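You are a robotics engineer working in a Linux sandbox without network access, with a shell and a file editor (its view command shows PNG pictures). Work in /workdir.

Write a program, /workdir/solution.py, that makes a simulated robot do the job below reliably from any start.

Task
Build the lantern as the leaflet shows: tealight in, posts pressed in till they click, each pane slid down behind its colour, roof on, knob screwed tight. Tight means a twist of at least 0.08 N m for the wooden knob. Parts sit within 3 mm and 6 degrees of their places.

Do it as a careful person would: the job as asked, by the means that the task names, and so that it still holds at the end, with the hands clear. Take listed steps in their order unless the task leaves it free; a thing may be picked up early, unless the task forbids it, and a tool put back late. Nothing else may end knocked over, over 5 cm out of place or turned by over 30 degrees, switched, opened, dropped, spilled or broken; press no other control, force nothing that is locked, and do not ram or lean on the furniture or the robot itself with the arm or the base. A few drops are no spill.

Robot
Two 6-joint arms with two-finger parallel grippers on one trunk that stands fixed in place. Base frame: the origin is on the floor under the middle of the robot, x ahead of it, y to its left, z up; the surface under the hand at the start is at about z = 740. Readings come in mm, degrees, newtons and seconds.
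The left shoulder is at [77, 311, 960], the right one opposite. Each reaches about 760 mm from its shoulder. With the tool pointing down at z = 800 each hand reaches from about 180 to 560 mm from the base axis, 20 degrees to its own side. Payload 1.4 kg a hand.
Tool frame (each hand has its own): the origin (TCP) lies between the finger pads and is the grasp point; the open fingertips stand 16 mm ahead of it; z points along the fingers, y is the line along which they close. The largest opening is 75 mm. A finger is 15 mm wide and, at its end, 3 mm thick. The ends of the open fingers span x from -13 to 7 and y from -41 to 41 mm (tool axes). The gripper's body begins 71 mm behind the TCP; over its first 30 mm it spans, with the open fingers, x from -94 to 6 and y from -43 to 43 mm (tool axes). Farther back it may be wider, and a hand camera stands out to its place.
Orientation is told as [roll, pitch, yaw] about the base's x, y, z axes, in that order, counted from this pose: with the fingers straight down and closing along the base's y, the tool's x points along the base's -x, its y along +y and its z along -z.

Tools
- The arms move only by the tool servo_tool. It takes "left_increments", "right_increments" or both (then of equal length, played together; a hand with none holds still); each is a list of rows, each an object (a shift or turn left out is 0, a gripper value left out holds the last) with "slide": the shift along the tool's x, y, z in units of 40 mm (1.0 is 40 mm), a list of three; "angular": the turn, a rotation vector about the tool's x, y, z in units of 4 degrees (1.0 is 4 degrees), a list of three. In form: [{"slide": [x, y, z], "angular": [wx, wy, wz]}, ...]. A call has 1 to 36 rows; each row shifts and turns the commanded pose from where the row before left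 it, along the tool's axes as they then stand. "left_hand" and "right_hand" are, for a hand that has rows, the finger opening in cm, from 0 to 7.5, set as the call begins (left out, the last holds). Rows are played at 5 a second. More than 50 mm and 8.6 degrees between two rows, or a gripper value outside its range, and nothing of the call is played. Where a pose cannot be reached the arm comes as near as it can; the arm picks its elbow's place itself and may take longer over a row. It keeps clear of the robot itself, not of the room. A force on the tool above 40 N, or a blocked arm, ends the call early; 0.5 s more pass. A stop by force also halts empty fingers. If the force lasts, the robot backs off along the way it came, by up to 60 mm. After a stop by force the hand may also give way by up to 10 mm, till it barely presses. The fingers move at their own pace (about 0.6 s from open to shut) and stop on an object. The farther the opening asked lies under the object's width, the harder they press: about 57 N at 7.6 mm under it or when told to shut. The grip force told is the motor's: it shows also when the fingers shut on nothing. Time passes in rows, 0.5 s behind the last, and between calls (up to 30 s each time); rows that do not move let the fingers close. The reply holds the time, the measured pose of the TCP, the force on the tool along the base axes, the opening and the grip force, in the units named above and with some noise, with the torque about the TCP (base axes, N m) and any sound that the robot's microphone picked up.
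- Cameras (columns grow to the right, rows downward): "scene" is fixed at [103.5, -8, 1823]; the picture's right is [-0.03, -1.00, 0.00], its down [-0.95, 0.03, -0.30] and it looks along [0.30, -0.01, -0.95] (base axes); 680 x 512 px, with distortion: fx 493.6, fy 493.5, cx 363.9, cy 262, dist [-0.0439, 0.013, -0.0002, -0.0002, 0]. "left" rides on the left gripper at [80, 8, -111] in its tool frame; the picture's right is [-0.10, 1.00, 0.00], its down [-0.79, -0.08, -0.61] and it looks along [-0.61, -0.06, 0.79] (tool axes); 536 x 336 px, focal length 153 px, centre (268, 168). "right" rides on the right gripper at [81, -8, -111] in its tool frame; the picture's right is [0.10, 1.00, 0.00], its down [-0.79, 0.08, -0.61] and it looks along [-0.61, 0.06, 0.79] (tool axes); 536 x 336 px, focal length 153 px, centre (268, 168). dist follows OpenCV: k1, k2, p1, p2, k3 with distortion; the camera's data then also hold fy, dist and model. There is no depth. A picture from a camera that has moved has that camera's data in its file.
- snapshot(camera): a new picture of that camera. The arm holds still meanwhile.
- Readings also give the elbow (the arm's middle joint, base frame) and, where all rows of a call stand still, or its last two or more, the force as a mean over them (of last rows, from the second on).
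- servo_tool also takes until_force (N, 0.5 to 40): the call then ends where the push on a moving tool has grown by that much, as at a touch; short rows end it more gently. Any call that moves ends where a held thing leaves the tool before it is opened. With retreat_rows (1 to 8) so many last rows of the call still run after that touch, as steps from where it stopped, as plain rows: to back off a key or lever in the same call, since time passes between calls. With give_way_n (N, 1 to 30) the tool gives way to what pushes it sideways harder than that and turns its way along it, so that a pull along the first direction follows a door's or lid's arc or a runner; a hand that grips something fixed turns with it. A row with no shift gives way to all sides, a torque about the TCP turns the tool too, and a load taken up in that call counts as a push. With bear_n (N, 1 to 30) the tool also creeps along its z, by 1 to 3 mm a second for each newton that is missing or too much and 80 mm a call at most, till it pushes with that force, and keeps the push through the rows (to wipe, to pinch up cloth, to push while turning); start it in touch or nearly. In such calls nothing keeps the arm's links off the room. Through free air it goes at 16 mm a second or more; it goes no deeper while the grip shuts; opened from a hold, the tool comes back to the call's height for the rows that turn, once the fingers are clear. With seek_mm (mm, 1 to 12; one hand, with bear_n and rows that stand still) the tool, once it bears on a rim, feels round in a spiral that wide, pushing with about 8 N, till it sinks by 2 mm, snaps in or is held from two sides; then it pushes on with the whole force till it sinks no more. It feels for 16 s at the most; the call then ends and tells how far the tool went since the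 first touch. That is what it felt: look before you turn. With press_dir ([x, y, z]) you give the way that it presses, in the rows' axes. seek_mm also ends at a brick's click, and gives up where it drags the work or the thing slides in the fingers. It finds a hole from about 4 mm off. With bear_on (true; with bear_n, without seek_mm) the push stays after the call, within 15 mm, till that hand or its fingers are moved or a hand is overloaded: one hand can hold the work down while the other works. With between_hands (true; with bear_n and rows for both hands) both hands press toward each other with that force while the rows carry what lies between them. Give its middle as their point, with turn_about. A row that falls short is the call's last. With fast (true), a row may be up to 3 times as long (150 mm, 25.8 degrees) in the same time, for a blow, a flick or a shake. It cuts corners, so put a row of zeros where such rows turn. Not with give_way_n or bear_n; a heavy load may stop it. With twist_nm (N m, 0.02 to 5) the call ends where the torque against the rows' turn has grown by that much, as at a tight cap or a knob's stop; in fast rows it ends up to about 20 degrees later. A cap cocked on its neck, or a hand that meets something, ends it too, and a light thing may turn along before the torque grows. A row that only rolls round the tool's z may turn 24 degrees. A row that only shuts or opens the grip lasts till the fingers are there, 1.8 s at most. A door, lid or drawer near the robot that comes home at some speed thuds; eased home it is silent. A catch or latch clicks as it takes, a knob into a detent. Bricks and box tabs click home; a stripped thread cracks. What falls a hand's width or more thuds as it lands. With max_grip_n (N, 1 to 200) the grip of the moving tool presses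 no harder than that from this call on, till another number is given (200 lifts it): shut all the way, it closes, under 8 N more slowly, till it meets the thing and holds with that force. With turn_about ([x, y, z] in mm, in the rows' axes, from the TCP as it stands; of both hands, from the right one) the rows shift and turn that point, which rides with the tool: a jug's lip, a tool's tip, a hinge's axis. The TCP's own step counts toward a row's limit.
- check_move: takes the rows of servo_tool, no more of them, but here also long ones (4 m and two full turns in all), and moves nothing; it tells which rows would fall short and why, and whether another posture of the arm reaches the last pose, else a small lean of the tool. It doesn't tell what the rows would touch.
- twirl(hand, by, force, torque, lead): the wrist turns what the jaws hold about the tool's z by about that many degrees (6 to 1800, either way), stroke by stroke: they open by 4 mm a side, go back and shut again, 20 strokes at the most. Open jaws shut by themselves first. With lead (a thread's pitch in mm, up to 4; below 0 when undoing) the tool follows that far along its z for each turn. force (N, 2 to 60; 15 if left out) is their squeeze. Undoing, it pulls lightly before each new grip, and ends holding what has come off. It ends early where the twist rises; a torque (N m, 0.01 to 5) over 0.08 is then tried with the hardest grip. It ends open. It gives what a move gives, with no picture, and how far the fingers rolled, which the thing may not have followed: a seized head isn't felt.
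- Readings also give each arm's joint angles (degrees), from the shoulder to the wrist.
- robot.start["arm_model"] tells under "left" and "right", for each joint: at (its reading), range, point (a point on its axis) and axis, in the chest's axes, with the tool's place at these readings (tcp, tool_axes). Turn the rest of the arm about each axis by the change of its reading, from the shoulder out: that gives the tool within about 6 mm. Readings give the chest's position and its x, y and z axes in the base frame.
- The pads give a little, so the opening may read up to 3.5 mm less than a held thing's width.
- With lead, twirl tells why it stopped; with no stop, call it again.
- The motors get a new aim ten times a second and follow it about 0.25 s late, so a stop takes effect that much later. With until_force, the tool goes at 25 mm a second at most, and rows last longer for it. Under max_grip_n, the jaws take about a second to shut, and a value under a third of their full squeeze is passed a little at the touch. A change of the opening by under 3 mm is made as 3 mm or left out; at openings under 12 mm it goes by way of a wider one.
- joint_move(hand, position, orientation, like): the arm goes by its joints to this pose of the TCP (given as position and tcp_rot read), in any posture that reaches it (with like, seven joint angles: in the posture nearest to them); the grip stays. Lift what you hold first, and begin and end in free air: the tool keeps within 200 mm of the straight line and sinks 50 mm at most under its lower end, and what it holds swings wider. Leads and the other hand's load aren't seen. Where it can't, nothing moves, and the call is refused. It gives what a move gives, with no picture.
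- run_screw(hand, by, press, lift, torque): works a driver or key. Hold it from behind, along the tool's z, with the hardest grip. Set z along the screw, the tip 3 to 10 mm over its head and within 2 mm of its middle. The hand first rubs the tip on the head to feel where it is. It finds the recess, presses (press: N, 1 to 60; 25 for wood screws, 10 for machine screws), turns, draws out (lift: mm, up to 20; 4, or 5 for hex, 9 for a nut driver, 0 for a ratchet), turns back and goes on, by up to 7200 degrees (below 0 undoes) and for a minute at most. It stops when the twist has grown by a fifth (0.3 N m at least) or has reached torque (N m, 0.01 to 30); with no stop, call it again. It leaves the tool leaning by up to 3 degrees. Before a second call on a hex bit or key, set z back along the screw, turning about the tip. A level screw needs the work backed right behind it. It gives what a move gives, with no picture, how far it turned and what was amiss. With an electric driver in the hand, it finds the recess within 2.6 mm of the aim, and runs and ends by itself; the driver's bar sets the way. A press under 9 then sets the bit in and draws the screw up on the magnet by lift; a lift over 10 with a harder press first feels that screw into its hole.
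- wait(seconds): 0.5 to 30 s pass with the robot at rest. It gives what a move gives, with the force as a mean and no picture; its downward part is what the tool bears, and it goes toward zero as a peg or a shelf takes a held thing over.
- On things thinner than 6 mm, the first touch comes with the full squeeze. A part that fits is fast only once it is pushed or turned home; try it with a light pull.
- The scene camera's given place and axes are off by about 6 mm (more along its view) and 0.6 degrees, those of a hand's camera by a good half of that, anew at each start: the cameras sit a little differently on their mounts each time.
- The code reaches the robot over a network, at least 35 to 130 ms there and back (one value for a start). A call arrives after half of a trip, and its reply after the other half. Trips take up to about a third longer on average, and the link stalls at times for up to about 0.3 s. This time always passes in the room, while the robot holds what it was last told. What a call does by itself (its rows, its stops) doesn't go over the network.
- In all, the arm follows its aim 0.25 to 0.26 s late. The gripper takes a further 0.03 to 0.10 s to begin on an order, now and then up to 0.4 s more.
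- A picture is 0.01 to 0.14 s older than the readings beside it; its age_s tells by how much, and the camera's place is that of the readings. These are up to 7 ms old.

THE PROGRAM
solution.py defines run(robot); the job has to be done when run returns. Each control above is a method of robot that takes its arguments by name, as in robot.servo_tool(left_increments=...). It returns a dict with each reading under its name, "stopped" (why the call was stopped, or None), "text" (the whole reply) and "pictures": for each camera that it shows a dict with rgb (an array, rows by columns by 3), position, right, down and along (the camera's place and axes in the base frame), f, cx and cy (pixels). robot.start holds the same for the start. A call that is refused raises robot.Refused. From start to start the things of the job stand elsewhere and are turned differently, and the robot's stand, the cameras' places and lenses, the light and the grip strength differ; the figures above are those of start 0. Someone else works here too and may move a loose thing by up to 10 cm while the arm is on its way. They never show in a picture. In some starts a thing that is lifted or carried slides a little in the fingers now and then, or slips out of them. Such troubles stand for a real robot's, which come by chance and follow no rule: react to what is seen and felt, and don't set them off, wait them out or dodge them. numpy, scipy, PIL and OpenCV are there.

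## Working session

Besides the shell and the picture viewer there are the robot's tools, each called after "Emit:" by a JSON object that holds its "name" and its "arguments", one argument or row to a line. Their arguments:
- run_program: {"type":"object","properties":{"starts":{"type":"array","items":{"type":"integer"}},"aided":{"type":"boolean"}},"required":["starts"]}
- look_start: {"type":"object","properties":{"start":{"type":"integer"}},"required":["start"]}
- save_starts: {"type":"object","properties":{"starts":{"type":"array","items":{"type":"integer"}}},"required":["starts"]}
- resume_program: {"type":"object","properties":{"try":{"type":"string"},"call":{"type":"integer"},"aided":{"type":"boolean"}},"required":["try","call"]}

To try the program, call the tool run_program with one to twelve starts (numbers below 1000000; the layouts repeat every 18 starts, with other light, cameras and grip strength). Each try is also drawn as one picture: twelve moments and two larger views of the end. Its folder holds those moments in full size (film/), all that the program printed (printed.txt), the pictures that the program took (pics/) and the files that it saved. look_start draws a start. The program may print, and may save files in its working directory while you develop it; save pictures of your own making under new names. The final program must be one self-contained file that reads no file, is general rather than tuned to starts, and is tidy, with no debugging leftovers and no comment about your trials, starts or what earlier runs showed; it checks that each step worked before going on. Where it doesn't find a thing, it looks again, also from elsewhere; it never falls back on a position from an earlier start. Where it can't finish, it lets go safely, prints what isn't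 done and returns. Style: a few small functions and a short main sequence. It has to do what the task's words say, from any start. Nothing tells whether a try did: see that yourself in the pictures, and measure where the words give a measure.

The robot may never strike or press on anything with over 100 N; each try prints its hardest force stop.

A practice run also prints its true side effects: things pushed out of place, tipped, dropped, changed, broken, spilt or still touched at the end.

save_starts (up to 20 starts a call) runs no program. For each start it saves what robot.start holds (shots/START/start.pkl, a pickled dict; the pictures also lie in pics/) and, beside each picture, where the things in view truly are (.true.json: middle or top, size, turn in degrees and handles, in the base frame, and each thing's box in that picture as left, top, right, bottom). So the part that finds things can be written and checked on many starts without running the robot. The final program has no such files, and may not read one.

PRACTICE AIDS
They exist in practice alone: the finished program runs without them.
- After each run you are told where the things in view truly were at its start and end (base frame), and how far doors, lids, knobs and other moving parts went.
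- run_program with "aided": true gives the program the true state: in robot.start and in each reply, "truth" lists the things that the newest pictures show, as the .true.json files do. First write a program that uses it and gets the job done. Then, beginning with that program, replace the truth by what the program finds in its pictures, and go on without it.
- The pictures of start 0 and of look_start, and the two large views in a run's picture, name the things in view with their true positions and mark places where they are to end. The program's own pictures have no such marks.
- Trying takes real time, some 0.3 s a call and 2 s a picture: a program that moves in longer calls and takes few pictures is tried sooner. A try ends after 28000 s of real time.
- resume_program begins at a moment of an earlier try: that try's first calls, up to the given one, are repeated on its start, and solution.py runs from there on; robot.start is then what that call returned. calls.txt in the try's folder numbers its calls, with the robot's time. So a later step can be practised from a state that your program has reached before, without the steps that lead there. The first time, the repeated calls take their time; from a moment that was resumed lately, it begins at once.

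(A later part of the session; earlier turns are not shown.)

```bash
cd /workdir/src; cat f_job.py
```

```text
# ------------------------------------------------------------------ handling

TOUCH = 5.5         # the arm's lag when a part rests on something with a few newtons
STROKE = 100        # degrees that the knob is turned between two grips
IN_PADS = np.array([1, 0, 1, 0, 1, 0])      # flat pads leave a part free to slide in x and z and to swivel about y


def stance(part, T):
    """The pose in which the fingers take a part: a pane leans loosely in its rack and is handier tipped to the robot."""
    racked = part.is_pane and T[2, 2] > 0.99 and T[2, 3] < BOARD_TOP / 2
    return shift(*T[:3, 3]) @ pitch(-1) @ spin(np.degrees(np.arctan2(T[1, 0], T[0, 0]))) if racked else T


def taking(part):
    """The tool's poses that it takes to pick the part up, as a function of the one for the grip."""
    return lambda G: [G, shift(z=part.kind.lift) @ G]


def entry(part, target):
    """How high above the target the part first meets it: a pane's rack is much lower than the posts."""
    return part.kind.entry if target[2, 3] > BOARD_TOP / 2 else min(part.kind.entry, 17)


def placing(part, target):
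    """The tool's poses that it takes to put the part at the target, as a function of the last one."""
    strokes = [target @ spin(-STROKE) @ inv(target)] if part.kind is KNOB and target[2, 3] > 100 else []
    return lambda G: [move @ G for move in [shift(z=max(entry(part, target) + 20, part.kind.lift)), np.eye(4)] + strokes]


def best_turn(arm, part, T, grip, goals):
    """Of the part's like-looking turns about its axis at pose T, the handiest for this grip: (effort, turned pose)."""
    choices = [T @ turn for turn in turned(part.kind.symmetry, 360)]
    efforts = [arm.effort(goals(P @ grip), part.kind.opening, part) if (P @ grip)[2, 2] < 0.1 else np.inf for P in choices]
    return min(efforts), choices[int(np.argmin(efforts))]


def plan(arm, part, source, target):
    """The handiest way to take a part from one pose to another: (effort, grip, the two poses as turned for it)."""
    best = (np.inf, None, None, None)
    for rank, grip in enumerate(part.kind.grips):
        take, taken = best_turn(arm, part, stance(part, source), grip, taking(part))
        taken = source @ inv(stance(part, source)) @ taken
        if take + rank / 3 < best[0]:
            place, placed = best_turn(arm, part, target, grip, placing(part, target))
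            best = min(best, (take + place + rank / 3, grip, taken, placed), key=first)
        if best[0] - rank / 3 < (1.8 if part.is_pane else 4.5):
            break
    return best


def observe(arm, from_front=False):
    """Hold this hand clear of the lantern, where its camera sees the other hand's work from another side."""
    yaw, x, y = (-78, -215, 80) if from_front else (-65, -70, 190)
    goal, arm.opening = tool(yaw * arm.sign, 56, (x, y * arm.sign, 200)), 0
    if norm(gap(arm.T, goal)) > 20:
        arm.travel(goal)


def check_hold(arm, part):
    if abs(arm.width - part.kind.width) > max(1.5, part.kind.width / 7):
        part.put(part.T)
        raise Trouble(f"the {part.name} is not in the fingers")


def watch(arm, part):
    """See how a part sits in the fingers now; over the lantern, with both cameras."""
    views = [eye.look() for eye in ([arm, arm.other] if norm(part.T[:2, 3]) < 100 else [arm])]
    check_hold(arm, part)
    for view in views:
        follow_base(view, arm.bench.base)
    if part.kind is TEALIGHT:       # its wax hardly shows against the yellow bar
        side = arm.bench.base.T @ next(p.home for p in arm.bench.parts if p.kind is PANES["yellow"])
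        for view in views:
            view.mask(apply(side, box([BAR - SOCKET, 0, 0], [26, 68, 1])))
    if all(edge_on(view.T, part) for view in views):
        return
    T = arm.T @ nudge(gap(np.eye(4), part.local @ part.grip) * IN_PADS) @ inv(part.grip)
    swivel = 12 if len(views) > 1 else 3    # the hand's own camera can hardly tell it
    found, T, _ = recheck(views, part, T, variances(1, .3, 1, .3, 1, .3), variances(8, .3, 8, .3, swivel, .3), arm.T)
    if found > SURE:
        part.put(T, arm)


def grasp(arm, part, grip):
    """Close in on a part, making sure on the way that it is still there, and grip it."""
    arm.opening, part.source, part.grip = part.kind.opening, stance(part, part.T), grip
    arm.travel(shift(z=part.kind.lift) @ part.source @ grip)
    for back in (part.kind.lift - 18, 0, None):
        if not confirm(arm.look(), part) or norm(gap(part.source, part.T)[:3]) > 18:
            raise Trouble(f"the {part.name} is not where it was")
        goal = stance(part, part.T) @ grip
        if back is not None:
            arm.line(shift(z=back) @ goal, step=12)
    arm.settle(goal)
    arm.fingers(0, max_grip_n=part.kind.squeeze)
    part.carrier, part.local = arm, inv(grip @ nudge(gap(goal, arm.T) * IN_PADS))
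    check_hold(arm, part)


def pick(arm, part, grip):
    grasp(arm, part, grip)
    arm.line(shift(z=part.kind.lift) @ arm.T, step=8)
    watch(arm, part)


def sink(arm, part, target, limit):
    """Lower a held part on to the target until it skids off or the arm lags by the limit. Did it get there?"""
    depth = entry(part, target)
    near = min(depth / 2, 3 + depth / 50)
    for _ in range(40):
        error = gap(arm.T, target @ inv(part.local))
        x, y, z = arm.T[:3, :3] @ error[:3]
        skids = arm.lag > TOUCH and norm(part.T[:2, 3] - target[:2, 3]) > 12
        if arm.lag > limit or skids or z > (-near if part.kind is POST else 8):
            break
        step = min(-z - 4, 25) if 8 < -z < depth - 8 else 3.5
        sideways, most = (arm.command - arm.reading)[:2, 3], 6 + max(arm.lag, 0) / 2
        x, y = np.clip(sideways + 0.7 * np.array([x, y]), -most, most) - sideways
        arm.play([shift(x, y, -step) @ arm.command @ nudge(error * [0, 0, 0, .7, .7, .7])], step=max(step / 4, 1.8))
    return -z < near and not skids


def press(arm, post, target):
    """Push a post straight down, ever harder, until it clicks."""
    arm.clicked = False
    for more in [1.2] * 3 + [2.4] * 10:
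        error = gap(arm.T, target @ inv(post.local))
        x, y, z = arm.T[:3, :3] @ error[:3]
        if arm.clicked or np.hypot(x, y) > 10 or z > 12:
            break
        trim = shift(0.7 * x, 0.7 * y) @ arm.command @ nudge(error * [0, 0, 0, .7, .7, .7])
        arm.play([trim @ nudge(arm.lead([0, 0, -more]))], step=3)
    arm.ease()
    return arm.clicked


def lower(arm, part, place, snaps=False):
    """Set a held part into its place (a function, as the base may give way), feeling round for it if need be."""
    def above(height):
        return shift(z=depth + height) @ offset @ place() @ inv(part.local)

    depth, offset = entry(part, place()), np.eye(4)
    arm.travel(above(max(20, 36 - depth)))
    for k in range(8):
        watch(arm, part)
        offset = spin(137.5 * k) @ shift(1.2 * k ** 0.5) @ spin(-137.5 * k)
        if arm.effort([above(7), above(-depth)], arm.width, part, slack=3) == np.inf:
            raise Trouble(f"the {part.name} sits askew in the fingers")
        arm.line(above(7), step=6)
        free = arm.lag
        watch(arm, part)
        arm.settle(above(6))
        entered = sink(arm, part, offset @ place(), TOUCH + max(free / 2, -0.5))
        arm.bench.base.spread += variances(1, 1, 1)
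        if entered and (not snaps or press(arm, part, offset @ place())):
            return
        rise(arm, max(above(10)[2, 3] - arm.T[2, 3], 8), step=6)
    raise Trouble(f"the {part.name} does not go into its place")


def rise(arm, height, step):
    """Lift the hand straight up, by this much or as far as the arm reaches."""
    heights = [z for z in np.linspace(0, height, 9)[1:] if z > 0 and arm.aim(shift(z=z) @ arm.T)[2] > 0]
    if heights:
        arm.line(shift(z=heights[-1]) @ arm.T, step=step)


def let_go(arm):
    """Stop pushing, open the fingers and lift them clear."""
    arm.ease()
    if part := arm.load:
        arm.fingers(part.kind.opening)
        part.put(part.T)
    rise(arm, part.kind.lift if part else KNOB.lift, step=12)


def free_places(arm, part):
    """The poses in which the part could lie on a free stretch of the board or in front of it, spot by spot."""
    others = [p for p in arm.bench.known() if p is not part]
    for x, y in ((-55, 200), (-55, 330), (-170, 200), (-170, 90), (-30, 120)):
        poses = [resting(part, attitude, np.array([x, y * arm.sign, 0])) for attitude in part.kind.rests[::2]]
        yield [T for T in poses if all(clearance(part.shape, shift(z=15) @ T, p.shape, p.T) > 12 for p in others)]


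def put_back(arm, part):
    """Get rid of a held part without dropping it: where it came from, or else on the board."""
    rise(arm, min(part.kind.entry + 10, 120 - part.T[2, 3]), step=8)
    for poses in [[part.source], *free_places(arm, part)]:
        ways = [best_turn(arm, part, T, inv(part.local), placing(part, T)) for T in poses]
        effort, placed = min(ways, key=first, default=(np.inf, None))
        if effort < np.inf and arm.load:
            with suppress(Trouble):
                lower(arm, part, lambda: placed)
                break
    else:
        if arm.load:
            with suppress(Trouble):
                arm.travel(shift(*[-55, 130 * arm.sign, 30] - apply(part.T, part.shape.middle)) @ shift(z=20) @ arm.T)
            sink(arm, part, shift(z=TABLE_TOP - part.T[2, 3]) @ part.T, TOUCH)
    let_go(arm)


def shunt(arm, part):
    """No one grip takes the part home: lay it down where it is handier."""
    home, best = arm.bench.base.T @ part.home, (np.inf, None, None, None)
    takes = [(*best_turn(arm, part, part.T, grip, taking(part)), grip) for grip in [*part.kind.grips, *part.kind.spare]]
    takes = [take for take in sorted(takes, key=first)[:5] if take[0] < np.inf]
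    for poses in free_places(arm, part):
        for T in poses if takes and best[0] > 12 else []:
            later = plan(arm, part, T, home)[0]
            for effort, taken, grip in takes:
                if effort + later + 1 < best[0]:
                    place, placed = best_turn(arm, part, T, grip, placing(part, T))
                    best = min(best, (effort + place + later, grip, taken, placed), key=first)
    _, grip, taken, placed = best
    if grip is None:
        raise Trouble(f"no grip takes the {part.name} to its place")
    part.put(taken)
    pick(arm, part, grip)
    lower(arm, part, lambda: placed)
    let_go(arm)


def screw(arm, knob):
    """Turn the knob clockwise stroke by stroke, following it down, until the twist stops two strokes running."""
    base, stops, grip = arm.bench.base, 0, inv(knob.local)
    yaw, top = gap(base.T, knob.T)[5], min(knob.T[2, 3] + 2, 147.5)

    def about_stud(height, turn):
        return base.T @ shift(z=height) @ spin(yaw + turn) @ grip

    for k in range(36):
        height = max(top - STROKE / 360 * 1.2 * k, 141.5)
        arm.line(*[about_stud(height - 2.5, -a) for a in np.linspace(0, STROKE, 15)[1:]], twist_nm=0.15)
        stops = stops + 1 if arm.reply["stopped"] else 0
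        knob.put(base.T @ shift(z=height), base)
        if stops:
            arm.ease()
        arm.fingers(40)
        base.spread += variances(.5, .5, .5)
        if stops >= 2 or k % 3 == 0:
            arm.look()
        if stops >= 2:
            return
        turn = gap(about_stud(0, 0) @ inv(grip), arm.T @ inv(grip))[5]
        if k == 0:
            grip = tool(0, 45, (-3, 0, 19))
        arm.line(*[about_stud(height + 1, a) for a in np.linspace(turn, 0, 14)[1:]], turn=8.5)
        if k % 3 == 0:
            arm.look()
        arm.settle(about_stud(height + 1, 0), 0.9)
        arm.fingers(0, max_grip_n=KNOB.squeeze)
        if abs(arm.width - KNOB.width) > 3:
            raise Trouble("the knob is not on its stud")
    raise Trouble("the knob does not get tight")


def fills(view, pane, T):
    """Does the pane's colour fill its face at this pose and end at its top? Between the posts its edges are hidden."""
    def colour(low, high):
        face = apply(inv(view.T) @ T, grid([0], np.arange(-30, 31, 5), np.arange(low, high, 3)))
        face = view.pixels(face[view.shows(face, pane)])
        return np.median(view.sample(view.like(COLOURS[pane.kind.colour]), face)) if len(face) > 15 else 0

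    return colour(8, 95) > max(0.25, 2 * colour(104, 116))


def at_home(arm, part):
    """Do the cameras show the part in its place? For a post, the click has told already."""
    views, base = [arm.look(), arm.other.look()], arm.bench.base
    T = home = base.T @ part.home
    done = part.kind is POST or part.is_pane and any(fills(view, part, home) for view in views)
    if not done:
        turn = 0.5 if part.kind is KNOB else 4      # the stud keeps the knob upright
        found, T, _ = match(views, part, home, variances(3, 3, 3, turn, turn, turn))
        off = gap(home @ shift(*part.shape.middle), T @ shift(*part.shape.middle))
        off = np.array([norm(off[:2]) / 3.5, off[2] / 1.6, norm(off[3:5]) / 2.5, off[5] / 5])
        done = found > SURE and np.abs(off).max() < (2 if part.is_pane else 1)
    part.put(home if done else T, base if done else None)
    return done


def install(arm, part):
    """One go at a part: take it, seat it, let go and check it."""
    base = arm.bench.base
    _, grip, taken, placed = plan(arm, part, part.T, base.T @ part.home)
    if grip is None:
        return shunt(arm, part)
    home = inv(base.T) @ placed @ shift(z=7 * (part.kind is KNOB))
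    observe(arm.other, from_front=abs((placed @ grip)[0, 1]) > 0.9 and part.kind is not KNOB)
    if part.kind is KNOB and norm(part.T[:3, 3] - placed[:3, 3]) < 9:       # on its thread already: never lift it
        part.put(shift(z=part.T[2, 3] - placed[2, 3]) @ placed)
        grasp(arm, part, grip)
    else:
        part.put(taken)
        pick(arm, part, grip)
        lower(arm, part, lambda: base.T @ home, snaps=part.kind is POST)
    if part.kind is KNOB:
        screw(arm, part)
    let_go(arm)
    if not at_home(arm, part):
        raise Trouble(f"the {part.name} does not sit in its place")


def recover(arm, part):
    """Before another go: empty the hand and look for the part anew."""
    if arm.load:
        arm.fingers(0)
        with suppress(Trouble):
            check_hold(arm, part)
    if arm.load:
        put_back(arm, part)
    else:
        let_go(arm)
    for other in arm.bench.parts[-2:]:      # a post may have fallen against the roof or the knob, and looks much like them
        if part.kind is POST and other.local is None:
            with suppress(Trouble):
                find(arm, other)
    find(arm, part)


def insist(arm, part):
    """Keep at a part until it is in its place."""
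    for attempt in range(7):
        try:
            if attempt:
                recover(arm, part)
            elif part.kind in (TEALIGHT, ROOF, KNOB):
                find(arm, part)
            install(arm, part)
            if part.carrier is arm.bench.base:
                return
        except Trouble as trouble:
            print(f"{trouble}; trying again")
    raise Trouble(f"the {part.name} could not be fitted")


def build(bench):
    """The leaflet's steps in their order; of the panes, the handiest goes first."""
    left, right = bench.left, bench.right
    tealight, *others, roof, knob = bench.parts
    for arm, parts in ((right, [tealight]), (left, others[:4]), (right, others[4:]), (left, [roof, knob])):
        parts = [part for part in parts if part.carrier is not bench.base]
        while parts:
            observe(arm.other)
            if parts[0].is_pane:
                parts.sort(key=lambda pane: plan(arm, pane, pane.T, bench.base.T @ pane.home)[0])
            insist(arm, parts.pop(0))


def withdraw(bench):
    """Lay down whatever is still held and take both hands clear."""
    for arm in (bench.left, bench.right):
        with suppress(Trouble):
            if arm.load:
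                put_back(arm, arm.load)
            observe(arm)


def run(robot):
    bench = Bench(robot)
    try:
        survey(bench)
        build(bench)
        print("The lantern is built.")
    except Trouble as trouble:
        missing = [part.name for part in bench.parts if part.carrier is not bench.base] or ["everything"]
        print(f"Stopped, as {trouble}. Not fitted: {', '.join(missing)}.")
    if bench.parts:
        withdraw(bench)
```

```bash
cd /workdir; cat src/z_dev.py; cat src/offline.py; ls runs | tail -14; tail -40 runs/044_start77/printed.txt
```

```text
# ------------------------------------------------------------------ development aids
import pickle, time, sys, traceback
np.set_printoptions(precision=1, suppress=True, linewidth=220)
CALLS = []
LOG, STATE = [], dict(n=0, bench=None, cpu=time.process_time(), wall=time.time())
class Counted:
    def __init__(self, robot):
        self.robot, self.start, self.Refused = robot, robot.start, robot.Refused
        STATE["truth"] = robot.start.get("truth")
    def __getattr__(self, name):
        f = getattr(self.robot, name)
        def call(**kw):
            STATE["n"] += 1
            if STATE.get("t", 0) > 1600: raise RuntimeError("too long")
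            r = f(**kw)
            if "t" in r: STATE["t"] = r["t"]
            if r.get("truth"): STATE["truth"] = r["truth"]
            s = [l for l in r["text"].split("\n") if "heard" in l or "out of reach" in l]
            if s or r.get("stopped"): say("   !!", r.get("stopped") or "", s)
            return r
        return call
def say(*a):
    print("[%d %.0fs]" % (STATE["n"], STATE.get("t", 0)), *a)
def short(T):
    return None if T is None else gap(np.eye(4), T)
def wrap(owner, name, after=None, before=None):
    f = owner[name] if isinstance(owner, dict) else getattr(owner, name)
    def g(*a, **k):
        if before: before(*a, **k)
        r = f(*a, **k)
        if after: after(r, *a, **k)
        return r
    owner.__setitem__(name, g) if isinstance(owner, dict) else setattr(owner, name, g)
G = globals()
def _snap(view, arm):
    view.index = len(LOG)
    LOG.append(dict(side=arm.side, rgb=view.rgb.clip(0, 255).astype(np.uint8), read=view.read, T=view.read, n=STATE["n"], marks=[], f=view.f, truth=STATE.get("truth"),
                    width=arm.width, q=arm.q, reading=arm.reading, gain=np.median(arm.gains or [1], axis=0)))
wrap(Arm, "snapshot", _snap)
def _preloc(arm, view): STATE["before"] = arm.T
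def _loc(view, arm, _):
    LOG[view.index].update(T=view.T, found=view.found, tool=arm.T, mount=arm.mount, frame=arm.bench.frame, blockers=[(getattr(o, "name", None) or o.side, getattr(o, "width", None), T) for o, s, T in view.blockers])
    say("    look", arm.side[0], view.index, "%.2f" % view.found, "jump", gap(STATE["before"], arm.T), "base", short(arm.bench.base.T)[[0, 1, 5]])
wrap(Arm, "locate", _loc, _preloc)
def _match(r, views, part, T, spread, frame=None):
    caller = sys._getframe(2).f_code.co_name
    for v in views: LOG[v.index]["marks"].append(dict(name=part.name, T0=T, T=r[1], found=r[0], caller=caller, spread=spread, frame=frame))
    fr = shift(*apply(T, part.shape.middle)) if frame is None else frame
    if part.name == "base": say("     base?", "%.2f" % r[0], short(r[1])[[0, 1, 5]])
    if caller == "at_home": say("    ", caller, part.name, [v.index for v in views], "%.2f ()" % r[0], "moved", short(inv(fr) @ r[1] @ inv(T) @ fr), true_of(part, r[1]))
def true_of(part, T):
    truth = STATE.get("truth") or []
    if "base0" not in STATE:
        for t in truth:
            if t["name"] == "lantern board": STATE["base0"] = np.array([*t["centre"][:2], 769.])
            if t["name"] == "blue glass pane" and "base0" not in STATE and t["centre"][2] < 800: STATE["base0"] = np.array(t["centre"]) - [57, -160, 29]
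    mid = apply(T, part.shape.middle)
    c = [(norm(np.array(t["centre"]) - STATE["base0"] - mid), k) for k, t in enumerate(truth) if part.name.split()[0] in t["name"] and "centre" in t and "base0" in STATE]
    if not c: return ""
    t = truth[min(c)[1]]
    return "| est %s true %s tilt %s" % (mid, np.array(t["centre"]) - STATE["base0"], t["tilt"])
wrap(G, "match", _match)
def _recheck(r, views, part, T, spread, wide, frame=None):
    fr = shift(*apply(T, part.shape.middle)) if frame is None else frame
    say("    ", sys._getframe(2).f_code.co_name, part.name, [v.index for v in views], "%.2f" % r[0], "(%.2f %.2f)" % tuple(m["found"] for m in LOG[views[0].index]["marks"][-2:]), "moved", short(inv(fr) @ r[1] @ inv(T) @ fr), true_of(part, r[1]))
wrap(G, "recheck", _recheck)
wrap(G, "spot", lambda r, view, part, likely, least: say("   spot", part.name, view.index, r, short(part.local), np.array([m["found"] for m in LOG[view.index]["marks"]]) * 100))
wrap(Arm, "find_fingers", lambda r, arm, views: say("fingers", arm.side, r, gap(arm.given_mount, arm.mount)[:3]))
def _yl(T):
    z, y = T[:3, 2], T[:3, 1]
    return "yaw %.0f lean %.0f" % (np.degrees(np.arctan2(-y[0], y[1])), np.degrees(np.arctan2(z[0] * y[1] - z[1] * y[0], -z[2])))
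wrap(Arm, "scout", lambda r, arm, stops: r[-1].max() > .1 and say("    swing lack %.2f" % r[-1].max(), len(stops), r[2][r[-1].argmax()][:3, 3]))
wrap(G, "plan", lambda r, arm, part, s, t: sys._getframe(2).f_code.co_name != "install" or say("  plan", part.name, "%.1f" % r[0], "" if r[1] is None else _yl(r[2] @ r[1]) + " -> " + _yl(r[3] @ r[1]), "cpu %.0f" % (time.process_time() - STATE["cpu"])))
wrap(Arm, "swing", lambda r, arm, q: say("    swing", arm.side[0], arm.T[:3, 3], _yl(arm.T), "lag", (arm.reading - arm.command)[:3, 3]))
wrap(Arm, "fingers", lambda r, arm, o, **k: say("    fingers", arm.side[0], o, "->", arm.width, arm.reply[arm.side + "_grip_force"]))
wrap(Arm, "settle", lambda r, arm, goal, *a: say("    settled", arm.T[:3, 3] - goal[:3, 3], gap(goal, arm.T)[3:], "lag", (arm.reading - arm.command)[:3, 3]))
def _play(r, arm, *a, **k):
    f = sys._getframe(2)
    CALLS.append(dict(n=STATE["n"], side=arm.side, by=f.f_code.co_name, command=arm.command, reading=arm.reading, q=arm.q, J=arm.kin.forward(arm.q)[1], T=arm.T,
                      force=arm.reply[arm.side + "_wrist_force"], torque=arm.reply[arm.side + "_wrist_torque"]))
    if f.f_code.co_name in ("sink", "press"):
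        part, target = f.f_locals.get("part") or f.f_locals["post"], f.f_locals["target"]
        say("     ", f.f_code.co_name, part.T[:3, 3] - target[:3, 3], short(part.T @ inv(target))[3:], "lag", (arm.reading - arm.command)[:3, 3], "limit %.1f" % f.f_locals.get("limit", 0), "F", np.array(arm.reply[arm.side + "_wrist_force"]), gap(arm.command, arm.reading)[3:], true_of(part, part.T)[-38:] if part.kind is POST else "")
    if "twist_nm" in k:
        say("      stroke", arm.T[:3, 3], _yl(arm.T), "lag", (arm.reading - arm.command)[:3, 3], "M", arm.reply[arm.side + "_wrist_torque"], arm.width)
wrap(Arm, "play", _play)
def checkpoint(name):
    class P(pickle.Pickler):
        def persistent_id(self, o):
            if isinstance(o, Counted): return "robot"
            if isinstance(o, type) and o.__name__ in G and o.__module__ == Part.__module__ and o.__name__ not in ("Rotation", "ConvexHull"): return o.__name__
            return NAMED.get(id(o))
    P(open(f"cp_{name}.pkl", "wb")).dump((STATE["n"], STATE["bench"]))
NAMED = {id(eval(e)): e for k in ["TEALIGHT", "POST", "ROOF", "KNOB"] + ["PANES['%s']" % c for c in PANE_COLOURS] for e in (k, k + ".shape")}
def restore(robot, path):
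    class U(pickle.Unpickler):
        def persistent_load(self, k): return robot if k == "robot" else eval(k, G)
    STATE["n"], bench = U(open(path, "rb")).load()
    for arm in bench.left, bench.right:
        arm.clicked = False; arm.kin.range[2, 0] = 20; arm.kin.easy = arm.kin.range + [12, -12]
    bench.board.shape, bench.base.shape = BOARD, base_shape(["yellow", "green", "red", "blue"])
    return bench
def _begin(arm, part, *a):
    STATE["bench"] = arm.bench
    k = arm.bench.parts.index(part)
    say("=====", part.name, k); checkpoint(STATE["n"])
wrap(G, "insist", None, _begin)
_run = run
def run(robot):
    robot = Counted(robot)
    if RESUME:
        G["survey"], real = lambda b: None, Bench
        restored = restore(robot, RESUME)
        G["Bench"] = type("Bench", (real,), dict(__new__=lambda c, r: restored))
    try:
        _run(robot)
    except Exception:
        print(traceback.format_exc())
    finally:
        say("END cpu %.0f wall %.0f" % (time.process_time() - STATE["cpu"], time.time() - STATE["wall"]), "\n" + " " * 1800)
        pickle.dump(LOG, open("log.pkl", "wb"))
        pickle.dump(CALLS, open("calls.pkl", "wb"))
"""Restores a checkpoint offline, with stub motions."""
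import sys; _argv=sys.argv; sys.argv=['x']
exec(open('/workdir/src/plantest.py').read())
sys.argv=_argv
def restore(path):
    class U(pickle.Unpickler):
        def persistent_load(self, k): return None if k == "robot" else eval(k, globals())
    b=U(open(path,'rb')).load()[1]; return b
def why(arm,T,opening,load=None,but=None):
    own=[('hand',hand_shape(round(opening),arm.sign),T)]+([('load',load.shape,T@load.local)] if load else [])
    things=[('surr',SURROUNDINGS,np.eye(4)),('trunk',TRUNK,inv(arm.bench.frame))]+[(p.name,p.shape,p.T) for p in arm.bench.known() if p is not load and p is not but]
    r=[(round(clearance(s,P,s2,P2),1),n,n2) for n,s,P in own for n2,s2,P2 in things]
    r+=[(round(clearance(s,P,hand_shape(round(arm.other.width),-arm.sign),arm.other.T)-25,1),n,'other') for n,s,P in own]
    return min(r)
042_start2
043_start73
044_start76
044_start77
044_start78
044_start79
044_start80
044_start81
044_start82
044_start83
044_start84
044_start85
044_start86
044_start87
[187 236s]    spot post 55 True [-195.1  157.2  -22.2  -53.6   74.2   34.9] [85.  84.6 81.7 76.8 77.3 84.  76.6]
[187 236s]   plan post inf  cpu 36
no grip takes the post to its place; trying again
[190 241s]     swing l [-204.1  213.1  111.5] yaw -30 lean 10 lag [ 1.1 -0.1 -2.2]
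[191 241s]     look l 56 0.79 jump [-0.1 -0.5  0.1  0.   0.   0.3] base [ 0.4  0.8 -0.2]
[191 241s]    spot post 56 True [-195.8  159.8  -22.7  -60.7   69.9   25.6] [66.9 67.5 61.7 61.8 38.8 46.  66.   0. ]
[192 244s]     swing l [-173.6  193.1   45.7] yaw -30 lean 10 lag [-0.7 -0.6 -0.8]
[193 244s]     look l 57 0.85 jump [-0.1  0.  -0.3  0.  -0.1 -0.1] base [ 0.4  0.9 -0.3]
[193 244s]    spot post 57 True [-193.7  157.6  -23.6  -58.7   70.7   27.8] [80.5 75.8 77.  80.4 67.7 60.9 82.9]
[193 244s]   plan post inf  cpu 39
no grip takes the post to its place; trying again
[196 249s]     swing l [-202.2  213.3  111.3] yaw -30 lean 10 lag [ 1.4 -0.1 -0.1]
[197 249s]     look l 58 0.79 jump [-0.2 -0.   0.   0.   0.   0.1] base [ 0.5  1.  -0.3]
[197 249s]    spot post 58 True [-196.   158.9  -23.5  -60.4   69.1   26.5] [69.  67.7 58.3 58.8 58.5 59.5 77.4  0. ]
[198 251s]     swing l [-174.7  193.6   47. ] yaw -30 lean 10 lag [-1.1  0.6  0.6]
[199 251s]     look l 59 0.84 jump [-0.   0.2 -0.1 -0.  -0.  -0.1] base [ 0.4  1.1 -0.3]
[199 251s]    spot post 59 True [-193.8  156.9  -24.   -58.3   70.8   28.4] [82.3 82.3 77.1 77.9 77.7 78.4 82.4]
[199 251s]   plan post inf  cpu 42
no grip takes the post to its place; trying again
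[202 256s]     swing l [-203.1  212.4  108.9] yaw -30 lean 10 lag [ 0.5 -0.4 -2.2]
[203 256s]     look l 60 0.78 jump [-0.1 -0.2  0.1  0.  -0.   0.1] base [ 0.4  1.1 -0.3]
[203 256s]    spot post 60 True [-194.6  157.6  -22.8  -48.8   78.8   40.1] [63.8 72.4 61.7 81.1 70.1 57.4 76.7  0. ]
[204 259s]     swing l [-174.4  190.9   47.6] yaw -30 lean 10 lag [-2.5 -0.6  0.1]
[205 259s]     look l 61 0.85 jump [ 0.   0.1 -0.1 -0.  -0.  -0.1] base [ 0.4  1.1 -0.3]
[205 259s]    spot post 61 True [-195.1  157.6  -21.9  -53.3   76.3   34.6] [84.7 85.7 77.2 76.6 60.  59.3 79.3]
[205 259s]   plan post inf  cpu 45
no grip takes the post to its place; trying again
[208 264s]     swing l [-203.8  210.9  112.3] yaw -30 lean 10 lag [ 0.9 -2.5 -0.4]
[209 264s]     look l 62 0.79 jump [-0.  -0.1  0.1  0.   0.   0.1] base [ 0.4  1.1 -0.3]
[209 264s]    spot post 62 True [-196.5  160.1  -21.3  -61.5   69.4   24.5] [66.5 66.7 57.9 57.3 65.2 59.7 61.2  0. ]
[210 267s]     swing l [-174.   193.    49.1] yaw -30 lean 10 lag [-0.4 -0.9  1.3]
[211 267s]     look l 63 0.85 jump [-0.   0.1  0.  -0.   0.  -0. ] base [ 0.3  1.2 -0.3]
[211 267s]    spot post 63 True [-195.   158.   -21.2  -54.    75.    33.9] [84.1 84.8 79.6 79.6 76.7 80.7 83.9]
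[211 267s]   plan post inf  cpu 48
no grip takes the post to its place; trying again
Stopped, as the post could not be fitted. Not fitted: post, post, post, post, yellow pane, green pane, red pane, blue pane, roof, knob.
[212 271s]     swing l [-69.5 189.9 197.6] yaw -65 lean 56 lag [ 0.5 -0.  -2.4]
[213 273s]     swing r [ -71.  -189.4  198.9] yaw 65 lean 56 lag [-1.   0.6 -1.1]
[213 273s] END cpu 49 wall 412 
                                                                                                                                                                                                                                                                                                                                                                                                                                                                                                                                                                                                                                                                                                                                                                                                                                                                                                                                                                                                                                                                                                                                                                                                                                                                                                                                                                                                                                                                                                                                                                                                                                                                                                                                                                                                                                                                        
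```

```bash
cd /workdir; grep -v "look l\|look r\|sink\|swing lack" runs/044_start77/printed.txt | sed -n 20,90p | cut -c1-220; cat src/plantest.py; cat tmp/mc.py; cat tmp/x_post.py
```

```text
[26 32s]   plan tealight 6.5 yaw -99 lean -1 -> yaw 20 lean 25 cpu 5
[27 35s]     swing r [  45.6 -398.3   59.5] yaw -19 lean 7 lag [ 0.5  0.9 -1.3]
[28 39s]     swing r [  44.3 -409.    31.1] yaw -99 lean -1 lag [1.1 0.1 0.5]
[29 39s]      confirm tealight [12] 0.83 (0.83 0.89) moved [-4.5 -1.2  5.2 -1.   0.2 -0. ] | est [  37.6 -407.6  -16.5] true [  37. -406.  -14.] tilt 24
[31 40s]      confirm tealight [13] 0.81 (0.81 0.81) moved [-0.4  0.3 -0.1 -0.7 -0.4 -0.4] | est [  37.2 -407.3  -16.6] true [  37. -406.  -14.] tilt 24
[33 41s]      confirm tealight [14] 0.84 (0.84 0.85) moved [ 0.2  0.5 -0.1 -0.3 -0.2 -0. ] | est [  37.3 -406.8  -16.6] true [  37. -406.  -14.] tilt 24
[36 44s]     settled [-0.2 -0.  -0.8] [-0.  -0.1  0.1] lag [-0.1  0.6 -0.8]
[37 47s]     fingers r 0 -> 37.6 14.2
[39 49s]      watch tealight [15] 0.81 (0.81 0.83) moved [-2.1  0.2 -1.5 -0.1 -0.4  0. ] | est [  35.5 -405.9   18.5] true [  35. -405.   19.] tilt 24
[40 53s]     swing r [  91.6 -324.   170. ] yaw -74 lean 5 lag [ 1.  -0.3 -2.3]
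[41 55s]     swing r [  58.  -194.1  177.5] yaw -37 lean 10 lag [-1.1  0.7 -0.8]
[42 57s]     swing r [ 45.4 -98.3 157.1] yaw -10 lean 17 lag [-1.   1.4  0.4]
[43 59s]     swing r [-5.8 -0.7 53.1] yaw 20 lean 25 lag [-0.7  0.7  1.4]
[45 59s]      base? 0.88 [0.3 0.5 0. ]
[45 59s]      base? 0.86 [0.3 0.5 0. ]
[45 59s]      watch tealight [16, 17] 0.73 (0.73 0.74) moved [-0.3 -0.1 -0.2  0.1 -0.1 -0. ] | est [ 0.6  0.4 38.2] true [-1.  0. 38.] tilt 0
[48 61s]      base? 0.70 [-0.   0.3 -0.2]
[48 61s]      base? 0.70 [-0.1  0.3 -0.2]
[48 61s]      watch tealight [18, 19] 0.69 (0.69 0.69) moved [ 0.1  0.   0.4  0.   0.3 -0. ] | est [-0.6 -0.4 15.9] true [-2. -1. 16.] tilt 0
[49 63s]     settled [0.3 0.5 0.3] [-0.1  0.1  0. ] lag [-0.8  0.6  1.5]
[56 71s]     fingers r 62 -> 61.6 0.1
[59 72s]      at_home tealight [20, 21] 0.93 () moved [-0.7 -0.5  0.5  0.6 -0.4  0.2] | est [-0.5 -0.1  2.8] true [-1. -1.  2.] tilt 0
[60 76s]     swing r [ -69.3 -190.4  197.7] yaw 64 lean 56 lag [ 0.6 -0.4 -2.3]
[60 76s] ===== post 1
[60 76s]   plan post 1.0 yaw -0 lean 50 -> yaw -90 lean 50 cpu 11
[61 78s]     swing r [-216.6  -79.   199.3] yaw 79 lean 56 lag [-1.6  1.1 -0.7]
[62 81s]     swing l [ 63.6 134.4 116.3] yaw -0 lean 50 lag [-2.4 -0.6  0.3]
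[63 81s]      confirm post [22] 0.83 (0.83 0.82) moved [ 0.9  0.6  0.1  0.  -0.3 -0.1] | est [ 68.9 135.6  38.1] true [ 68. 135.  38.] tilt 0
[65 82s]      confirm post [23] 0.87 (0.87 0.81) moved [ 0.6 -0.  -0.2 -0.   0.1 -0.1] | est [ 69.6 135.5  37.9] true [ 68. 135.  38.] tilt 0
[67 84s]      confirm post [24] 0.86 (0.86 0.88) moved [ 1.3 -0.3 -0.6 -0.   0.   0.1] | est [ 70.8 135.2  37.3] true [ 68. 135.  38.] tilt 0
[70 87s]     settled [ 0.2 -0.1 -0.7] [ 0.1 -0.3 -0. ] lag [-0.9 -0.6 -1.3]
[71 89s]     fingers l 0 -> 15.4 59.9
[73 91s]      watch post [25] 0.78 (0.78 0.77) moved [ 0.1 -0.1  0.5  0.1 -0.2 -0.1] | est [ 68.4 135.5  89.9] true [ 67. 135.  91.] tilt 1
[74 92s]     swing l [ 48.1   8.1 111.9] yaw -0 lean 50 lag [-1.1  0.6 -0.4]
[74 92s] DROP post [50.   8.  43.6]
[75 94s]     fingers l 35.4 -> 35.2 0.2
dropped on purpose; trying again
[76 96s]     fingers l 0 -> 15.2 60.0
[78 99s]     swing l [ 65.7 122.8  97.2] yaw -1 lean 50 lag [ -0.5 -12.3   0.7]
[79 99s]      watch post [26] 0.63 (0.63 0.66) moved [ 0.2 -0.4 -0.3  0.4  0.8 -0.5] | est [ 65.3 119.2  75. ] true [ 63. 115.  42.] tilt 5
[81 101s]      watch post [27] 0.15 (0.15 0.20) moved [ 0.2 -0.8 -0.6  0.5  0.4 -0.6] | est [ 79.8 119.2  71.5] true [ 71. 116.  39.] tilt 10
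[84 104s]     settled [11.9 -7.8 12.8] [ 1.5 -3.6 -2.6] lag [ 42.2 -33.8  38.7]
[86 107s]      watch post [28] 0.12 (0.12 0.13) moved [-0.  -0.   0.  -0.  -0.1  0. ] | est [ 80.1 123.1  72.3] true [ 70. 117.  40.] tilt 11
[88 108s]      watch post [29] 0.09 (0.09 0.14) moved [-0.1  0.1  0.1 -0.1 -0.2  0.1] | est [ 81.2 122.8  71. ] true [ 70. 117.  39.] tilt 11
[91 111s]     settled [11.3 -7.  12.9] [ 1.9 -3.6 -2.9] lag [ 41.3 -32.4  38.2]
[93 114s]      watch post [30] 0.11 (0.11 0.12) moved [-0.1  0.   0.1 -0.  -0.2  0.1] | est [ 79.  123.9  72.4] true [ 69. 118.  40.] tilt 11
[95 116s]      watch post [31] 0.10 (0.10 0.19) moved [-0.2  0.1  0.2 -0.1 -0.3  0.2] | est [ 80.7 121.2  70.6] true [ 70. 116.  39.] tilt 11
[98 119s]     settled [12.  -8.1 13. ] [ 1.6 -3.5 -2.5] lag [ 40.5 -32.1  38.4]
[100 122s]      watch post [32] 0.12 (0.12 0.13) moved [-0.1  0.1  0.1 -0.1 -0.2  0.1] | est [ 80.8 122.3  72.1] true [ 69. 117.  40.] tilt 12
[102 124s]      watch post [33] 0.10 (0.10 0.17) moved [-0.1  0.1  0.1 -0.1 -0.2  0.1] | est [ 81.1 122.8  70. ] true [ 69. 117.  39.] tilt 13
[105 126s]     settled [11.5 -9.2 12.8] [ 1.8 -3.5 -2.7] lag [ 40.6 -34.8  36.2]
[107 129s]      watch post [34] 0.11 (0.11 0.13) moved [-0.1  0.   0.1 -0.  -0.1  0.1] | est [ 80.  122.4  73.8] true [ 69. 117.  41.] tilt 12
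[109 131s]      watch post [35] 0.09 (0.09 0.14) moved [-0.1  0.1  0.1 -0.  -0.2  0.1] | est [ 78.5 121.8  70.2] true [ 67. 116.  39.] tilt 12
[112 134s]     settled [11.9 -7.8 12.6] [ 1.7 -3.6 -2.7] lag [ 40.3 -32.1  37.4]
[114 137s]      watch post [36] 0.12 (0.12 0.13) moved [-0. -0.  0. -0. -0.  0.] | est [ 78.3 123.3  71.9] true [ 66. 117.  40.] tilt 13
[116 139s]      watch post [37] 0.08 (0.08 0.17) moved [-0.2  0.1  0.2 -0.1 -0.3  0.1] | est [ 83.3 121.5  69.2] true [ 69. 116.  39.] tilt 15
[119 142s]     settled [10.5 -7.8 12.3] [ 1.5 -3.2 -2.4] lag [ 37.9 -32.4  35.5]
[121 145s]      watch post [38] 0.12 (0.12 0.14) moved [-0.1  0.   0.1 -0.  -0.1  0.1] | est [ 79.6 121.3  71.3] true [ 66. 117.  40.] tilt 14
[123 146s]      watch post [39] 0.11 (0.11 0.15) moved [-0.1  0.1  0.1 -0.  -0.1  0.1] | est [ 79.8 122.6  69.1] true [ 66. 117.  39.] tilt 14
[126 149s]     settled [10.7 -8.9 12. ] [ 1.8 -3.2 -2.8] lag [ 38.4 -37.3  33.7]
[128 152s]      watch post [40] 0.12 (0.12 0.10) moved [ 0.  -0.1 -0.   0.   0.1 -0. ] | est [ 77.7 123.3  71.2] true [ 65. 118.  40.] tilt 14
[130 154s]      watch post [41] 0.18 (0.08 0.18) moved [-9.5 -0.   3.6  0.1 -0.9 -0.1] | est [ 88.3 119.5  74.5] true [ 66. 116.  39.] tilt 14
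[133 157s]     settled [10.5 -7.7 11.9] [ 1.7 -3.5 -2.5] lag [ 38.4 -30.6  35.1]
[135 163s]     swing l [-43.3 124.   88.6] yaw 0 lean 59 lag [14.3 -7.8 16. ]
[137 166s]     fingers l 30 -> 30.1 0.1
[139 169s]     swing l [-21.6 163.5 172.1] yaw 1 lean 51 lag [0.7 0.4 0.6]
[140 171s]     swing l [-28.3 337.  115.6] yaw 0 lean 10 lag [ 0.1 -0.5  0.2]
[141 171s]    spot roof 42 True [-35.8 220.4 -19.   -0.6   0.1   8.1] [69.5 69.4 66.7 51.8 26.1 24.2]
[142 174s]     swing l [-35.4 214.8  82.4] yaw -0 lean 10 lag [ 1.2 -0.8 -0.2]
[143 174s]    spot roof 43 True [-35.6 220.9 -18.8   0.2  -0.4   8. ] [76.3 71.8 69.1 40.  22.1  4.2 74. ]
[144 176s]     swing l [-26.2 337.  114.1] yaw 0 lean 10 lag [ 2.2 -0.5 -1.4]
"""Plans (no physics) for the saved layouts."""
import sys, json, time
exec(open('/workdir/src/lv.py').read())
class Stub:
    def __init__(s,n): s.start=pickle.load(open(f'/workdir/shots/{n}/start.pkl','rb'))
def yl(T):
    z, y = T[:3, 2], T[:3, 1]
    return "%4.0f/%3.0f" % (np.degrees(np.arctan2(-y[0], y[1])), np.degrees(np.arctan2(z[0] * y[1] - z[1] * y[0], -z[2])))
ways=[]
def swing(self,q): self.q=q; self.reading=self.command=self.kin.forward(q)[0]; ways.append(1)
def play(self,w,**k):
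    self.reply=dict(stopped=None)
    for r in w:
        self.q,m=self.kin.solve(r,self.q); self.reading=self.command=r
        if m<0.5: print('      !! out of reach %.1f'%m,sys._getframe(2).f_code.co_name)
def fingers(self,o,**k): self.opening=o; self.width=o or NOW[0].kind.width
Arm.swing=swing; Arm.play=play; Arm.fingers=fingers; Arm.look=lambda s:None
NOW=[None]
def stubs():
    G=globals()
    def sink(arm,part,target,limit): arm.line(target@inv(part.local)); return True
    def at_home(arm,part): part.put(part.home,arm.bench.base); return True
    def screw(arm,k):
        arm.line(spin(-STROKE)@arm.T); k.put(k.T); arm.fingers(40)
    G.update(press=lambda *a:True,confirm=lambda v,p:True,watch=lambda a,p:0,sink=sink,at_home=at_home,find=lambda a,p:0,screw=screw)
    pick0,lower0,travel0,scout0=pick,lower,Arm.travel,Arm.scout
    def travel(arm,goal):
        ways.clear(); t=time.time(); n[0]=0; travel0(arm,goal); arm.width=arm.opening or (arm.width if any(p.carrier is arm for p in arm.bench.parts) else 0)
        print(' [%d legs %d %.2f %.0fs]'%(len(ways),n[0],best[0],time.time()-t),end='')
    n=[0]; best=[0]
    def scout(arm,stops):
        r=scout0(arm,stops); n[0]+=1; best[0]=r[-1].max() if n[0]==1 else min(best[0],r[-1].max()); return r
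    def pick2(arm,part,grip):
        NOW[0]=part; print('\n  %-12s'%part.name,'%.1f'%arm.effort([part.T@grip],part.kind.opening,part),yl(part.T@grip),end=''); pick0(arm,part,grip)
    def lower2(arm,part,f,snaps=False):
        print(' ->','%.1f'%arm.effort([f()@inv(part.local)],part.kind.opening,part),yl(f()@inv(part.local)),f()[:3,3].round(),end=''); return lower0(arm,part,f)
    G.update(pick=pick2,lower=lower2); Arm.travel=travel; Arm.scout=scout
def setup(n):
    th={}
    for f in glob.glob(f'/workdir/shots/{n}/pics/*.true.json'):
        for t in json.load(open(f))['things']: th.setdefault(t['name'],t)
    b=Bench(Stub(n)); o=np.array(th['blue glass pane']['centre'])-[57,-160,29]; b.frame=shift(*o); b.base=Part('base',BASE,np.eye(4)); b.base.spread=np.eye(3)
    posts=[Part("post", POST.shape, shift(x, y, -8), POST, shift(i * SOCKET, j * SOCKET, -1)) for (x, y), (i, j) in zip(POST_RACK, [(1, -1), (1, 1), (-1, -1), (-1, 1)])]
    slot=dict(zip(("blue", "green", "yellow", "red"),PANE_RACK))
    panes=[Part(c+' pane',PANES[c].shape,shift(*slot[c],-20)@pitch(2.7),PANES[c],spin(90*k)@shift(SOCKET)) for k,c in enumerate(SIDES)]
    t=th['beeswax tealight']; tea=Part('tealight',TEALIGHT.shape,shift(*(t['centre']-o))@pose(rot([t['tilt'],0,0]))@shift(z=-7.5),TEALIGHT,shift(z=-4))
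    t=th['lantern roof']; roof=Part('roof',ROOF.shape,shift(*(t['centre']-o))@spin(t['yaw']+90)@shift(z=-28),ROOF,shift(z=94))
    t=th['wooden knob']; knob=Part('knob',KNOB.shape,shift(*(t['centre']-o))@spin(t['yaw'])@pitch(t['tilt'])@shift(z=-17),KNOB,shift(z=141))
    b.parts=[tea,*posts,*panes,roof,knob]; return b
if __name__=='__main__' and sys.argv[0].endswith('plantest.py'):
  stubs()
  for n in map(int,sys.argv[2:]):
    print('\nlayout',n,end=''); b=setup(n); t=time.time()
    for arm in b.left,b.right: arm.swing(arm.aim(tool(10*arm.sign,30,(-70,200*arm.sign,190)))[1])
    if sys.argv[1]=='part':
        tea=b.parts[0]; insist(b.right,tea)
        for p in b.parts[1:9]: p.put(p.home,b.base)
    try: build(b); withdraw(b)
    except Trouble as e: print('FAILED',e)
    print('\n  %.0fs'%(time.time()-t))
import sys; A=sys.argv[1:]; sys.argv=['x']
exec(open('/workdir/src/plantest.py').read())
what, seed, N = A[0], int(A[1]), int(A[2]); rng=np.random.default_rng(seed)
G=globals(); did=[]
def _pick(arm, part, grip): did.append('%.0f'%arm.effort(taking(part)(part.T@grip),part.kind.opening,part))
def _lower(arm, part, place, snaps=False): part.put(place())
G.update(pick=_pick, lower=_lower, let_go=lambda a:0)
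B={n:setup(n) for n in (1,0,7,9)}
for b in B.values():
    for a in b.left,b.right: a.swing(a.aim(tool(10*a.sign,30,(-70,200*a.sign,190)))[1])
    observe(b.left); observe(b.right); b.T0=[q.T for q in b.parts]
k=0
while k<N:
    n=rng.choice([1,1,0,7,9]); b=B[n]; i=dict(tea=0,roof=9,knob=10,post=int(rng.integers(1,5)))[what]
    for q,T0 in zip(b.parts,b.T0): q.put(T0)
    for q in b.parts[:i]: q.put(q.home,b.base)
    p=b.parts[i]; arm=b.right if what=='tea' else b.left
    lo,hi=dict(tea=([-150,-560],[150,-320]),roof=([-130,130],[10,400]),knob=([-110,290],[110,500]),post=([-130,-20],[150,340]))[what]
    place=np.r_[rng.uniform(lo,hi),0]; att=p.kind.rests[0 if rng.random()<.3 else rng.integers(len(p.kind.rests))]
    T=resting(p,att,place); p.put(T)
    if min(clearance(p.shape,shift(z=1)@T,q.shape,q.T) for q in b.known() if q is not p)<0.5 or clearance(p.shape,shift(z=5)@T,SURROUNDINGS,np.eye(4))<0: continue
    k+=1; t=time.time(); e=plan(arm,p,T,p.home)[0]; s='%.1f'%e
    if e==np.inf:
        did.clear()
        try: shunt(arm,p); s='shunt %s then %.1f'%(did[0],plan(arm,p,p.T,p.home)[0])
        except Trouble: s='FAIL'
    print(what,n,place[:2].round(),'axis',T[:3,2].round(1),s,'%.0fs'%(time.time()-t),flush=True)

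# drops one post on purpose somewhere on its way, to exercise the recovery
_pick, DROPS = pick, {}
def pick(arm, part, grip):
    _pick(arm, part, grip)
    if not DROPS:
        DROPS["rng"] = rng = np.random.default_rng(int(abs(arm.robot.start["left_position"][0] * 1000 + arm.robot.start["right_position"][2] * 10)))
        DROPS["todo"] = [int(rng.integers(1, 5))]
    k, rng = arm.bench.parts.index(part), DROPS["rng"]
    if k in DROPS["todo"]:
        DROPS["todo"].remove(k)
        way = (part.home[:3, 3] + [0, 0, 45] - part.T[:3, 3]) * rng.uniform(0.05, 0.8)
        with suppress(Trouble):
            arm.travel(shift(*way) @ arm.T)
        say("DROP", part.name, part.T[:3, 3])
        arm.fingers(min(arm.width + 20, 75))
        raise Trouble("dropped on purpose")
DONE = []
def _early(arm, part):
    if DROPS and not DROPS["todo"] and part.kind is not POST or DROPS and not DROPS["todo"] and arm.bench.parts[arm.bench.parts.index(part) - 1].carrier: raise RuntimeError("enough")
wrap(G, "insist", None, _early)
```

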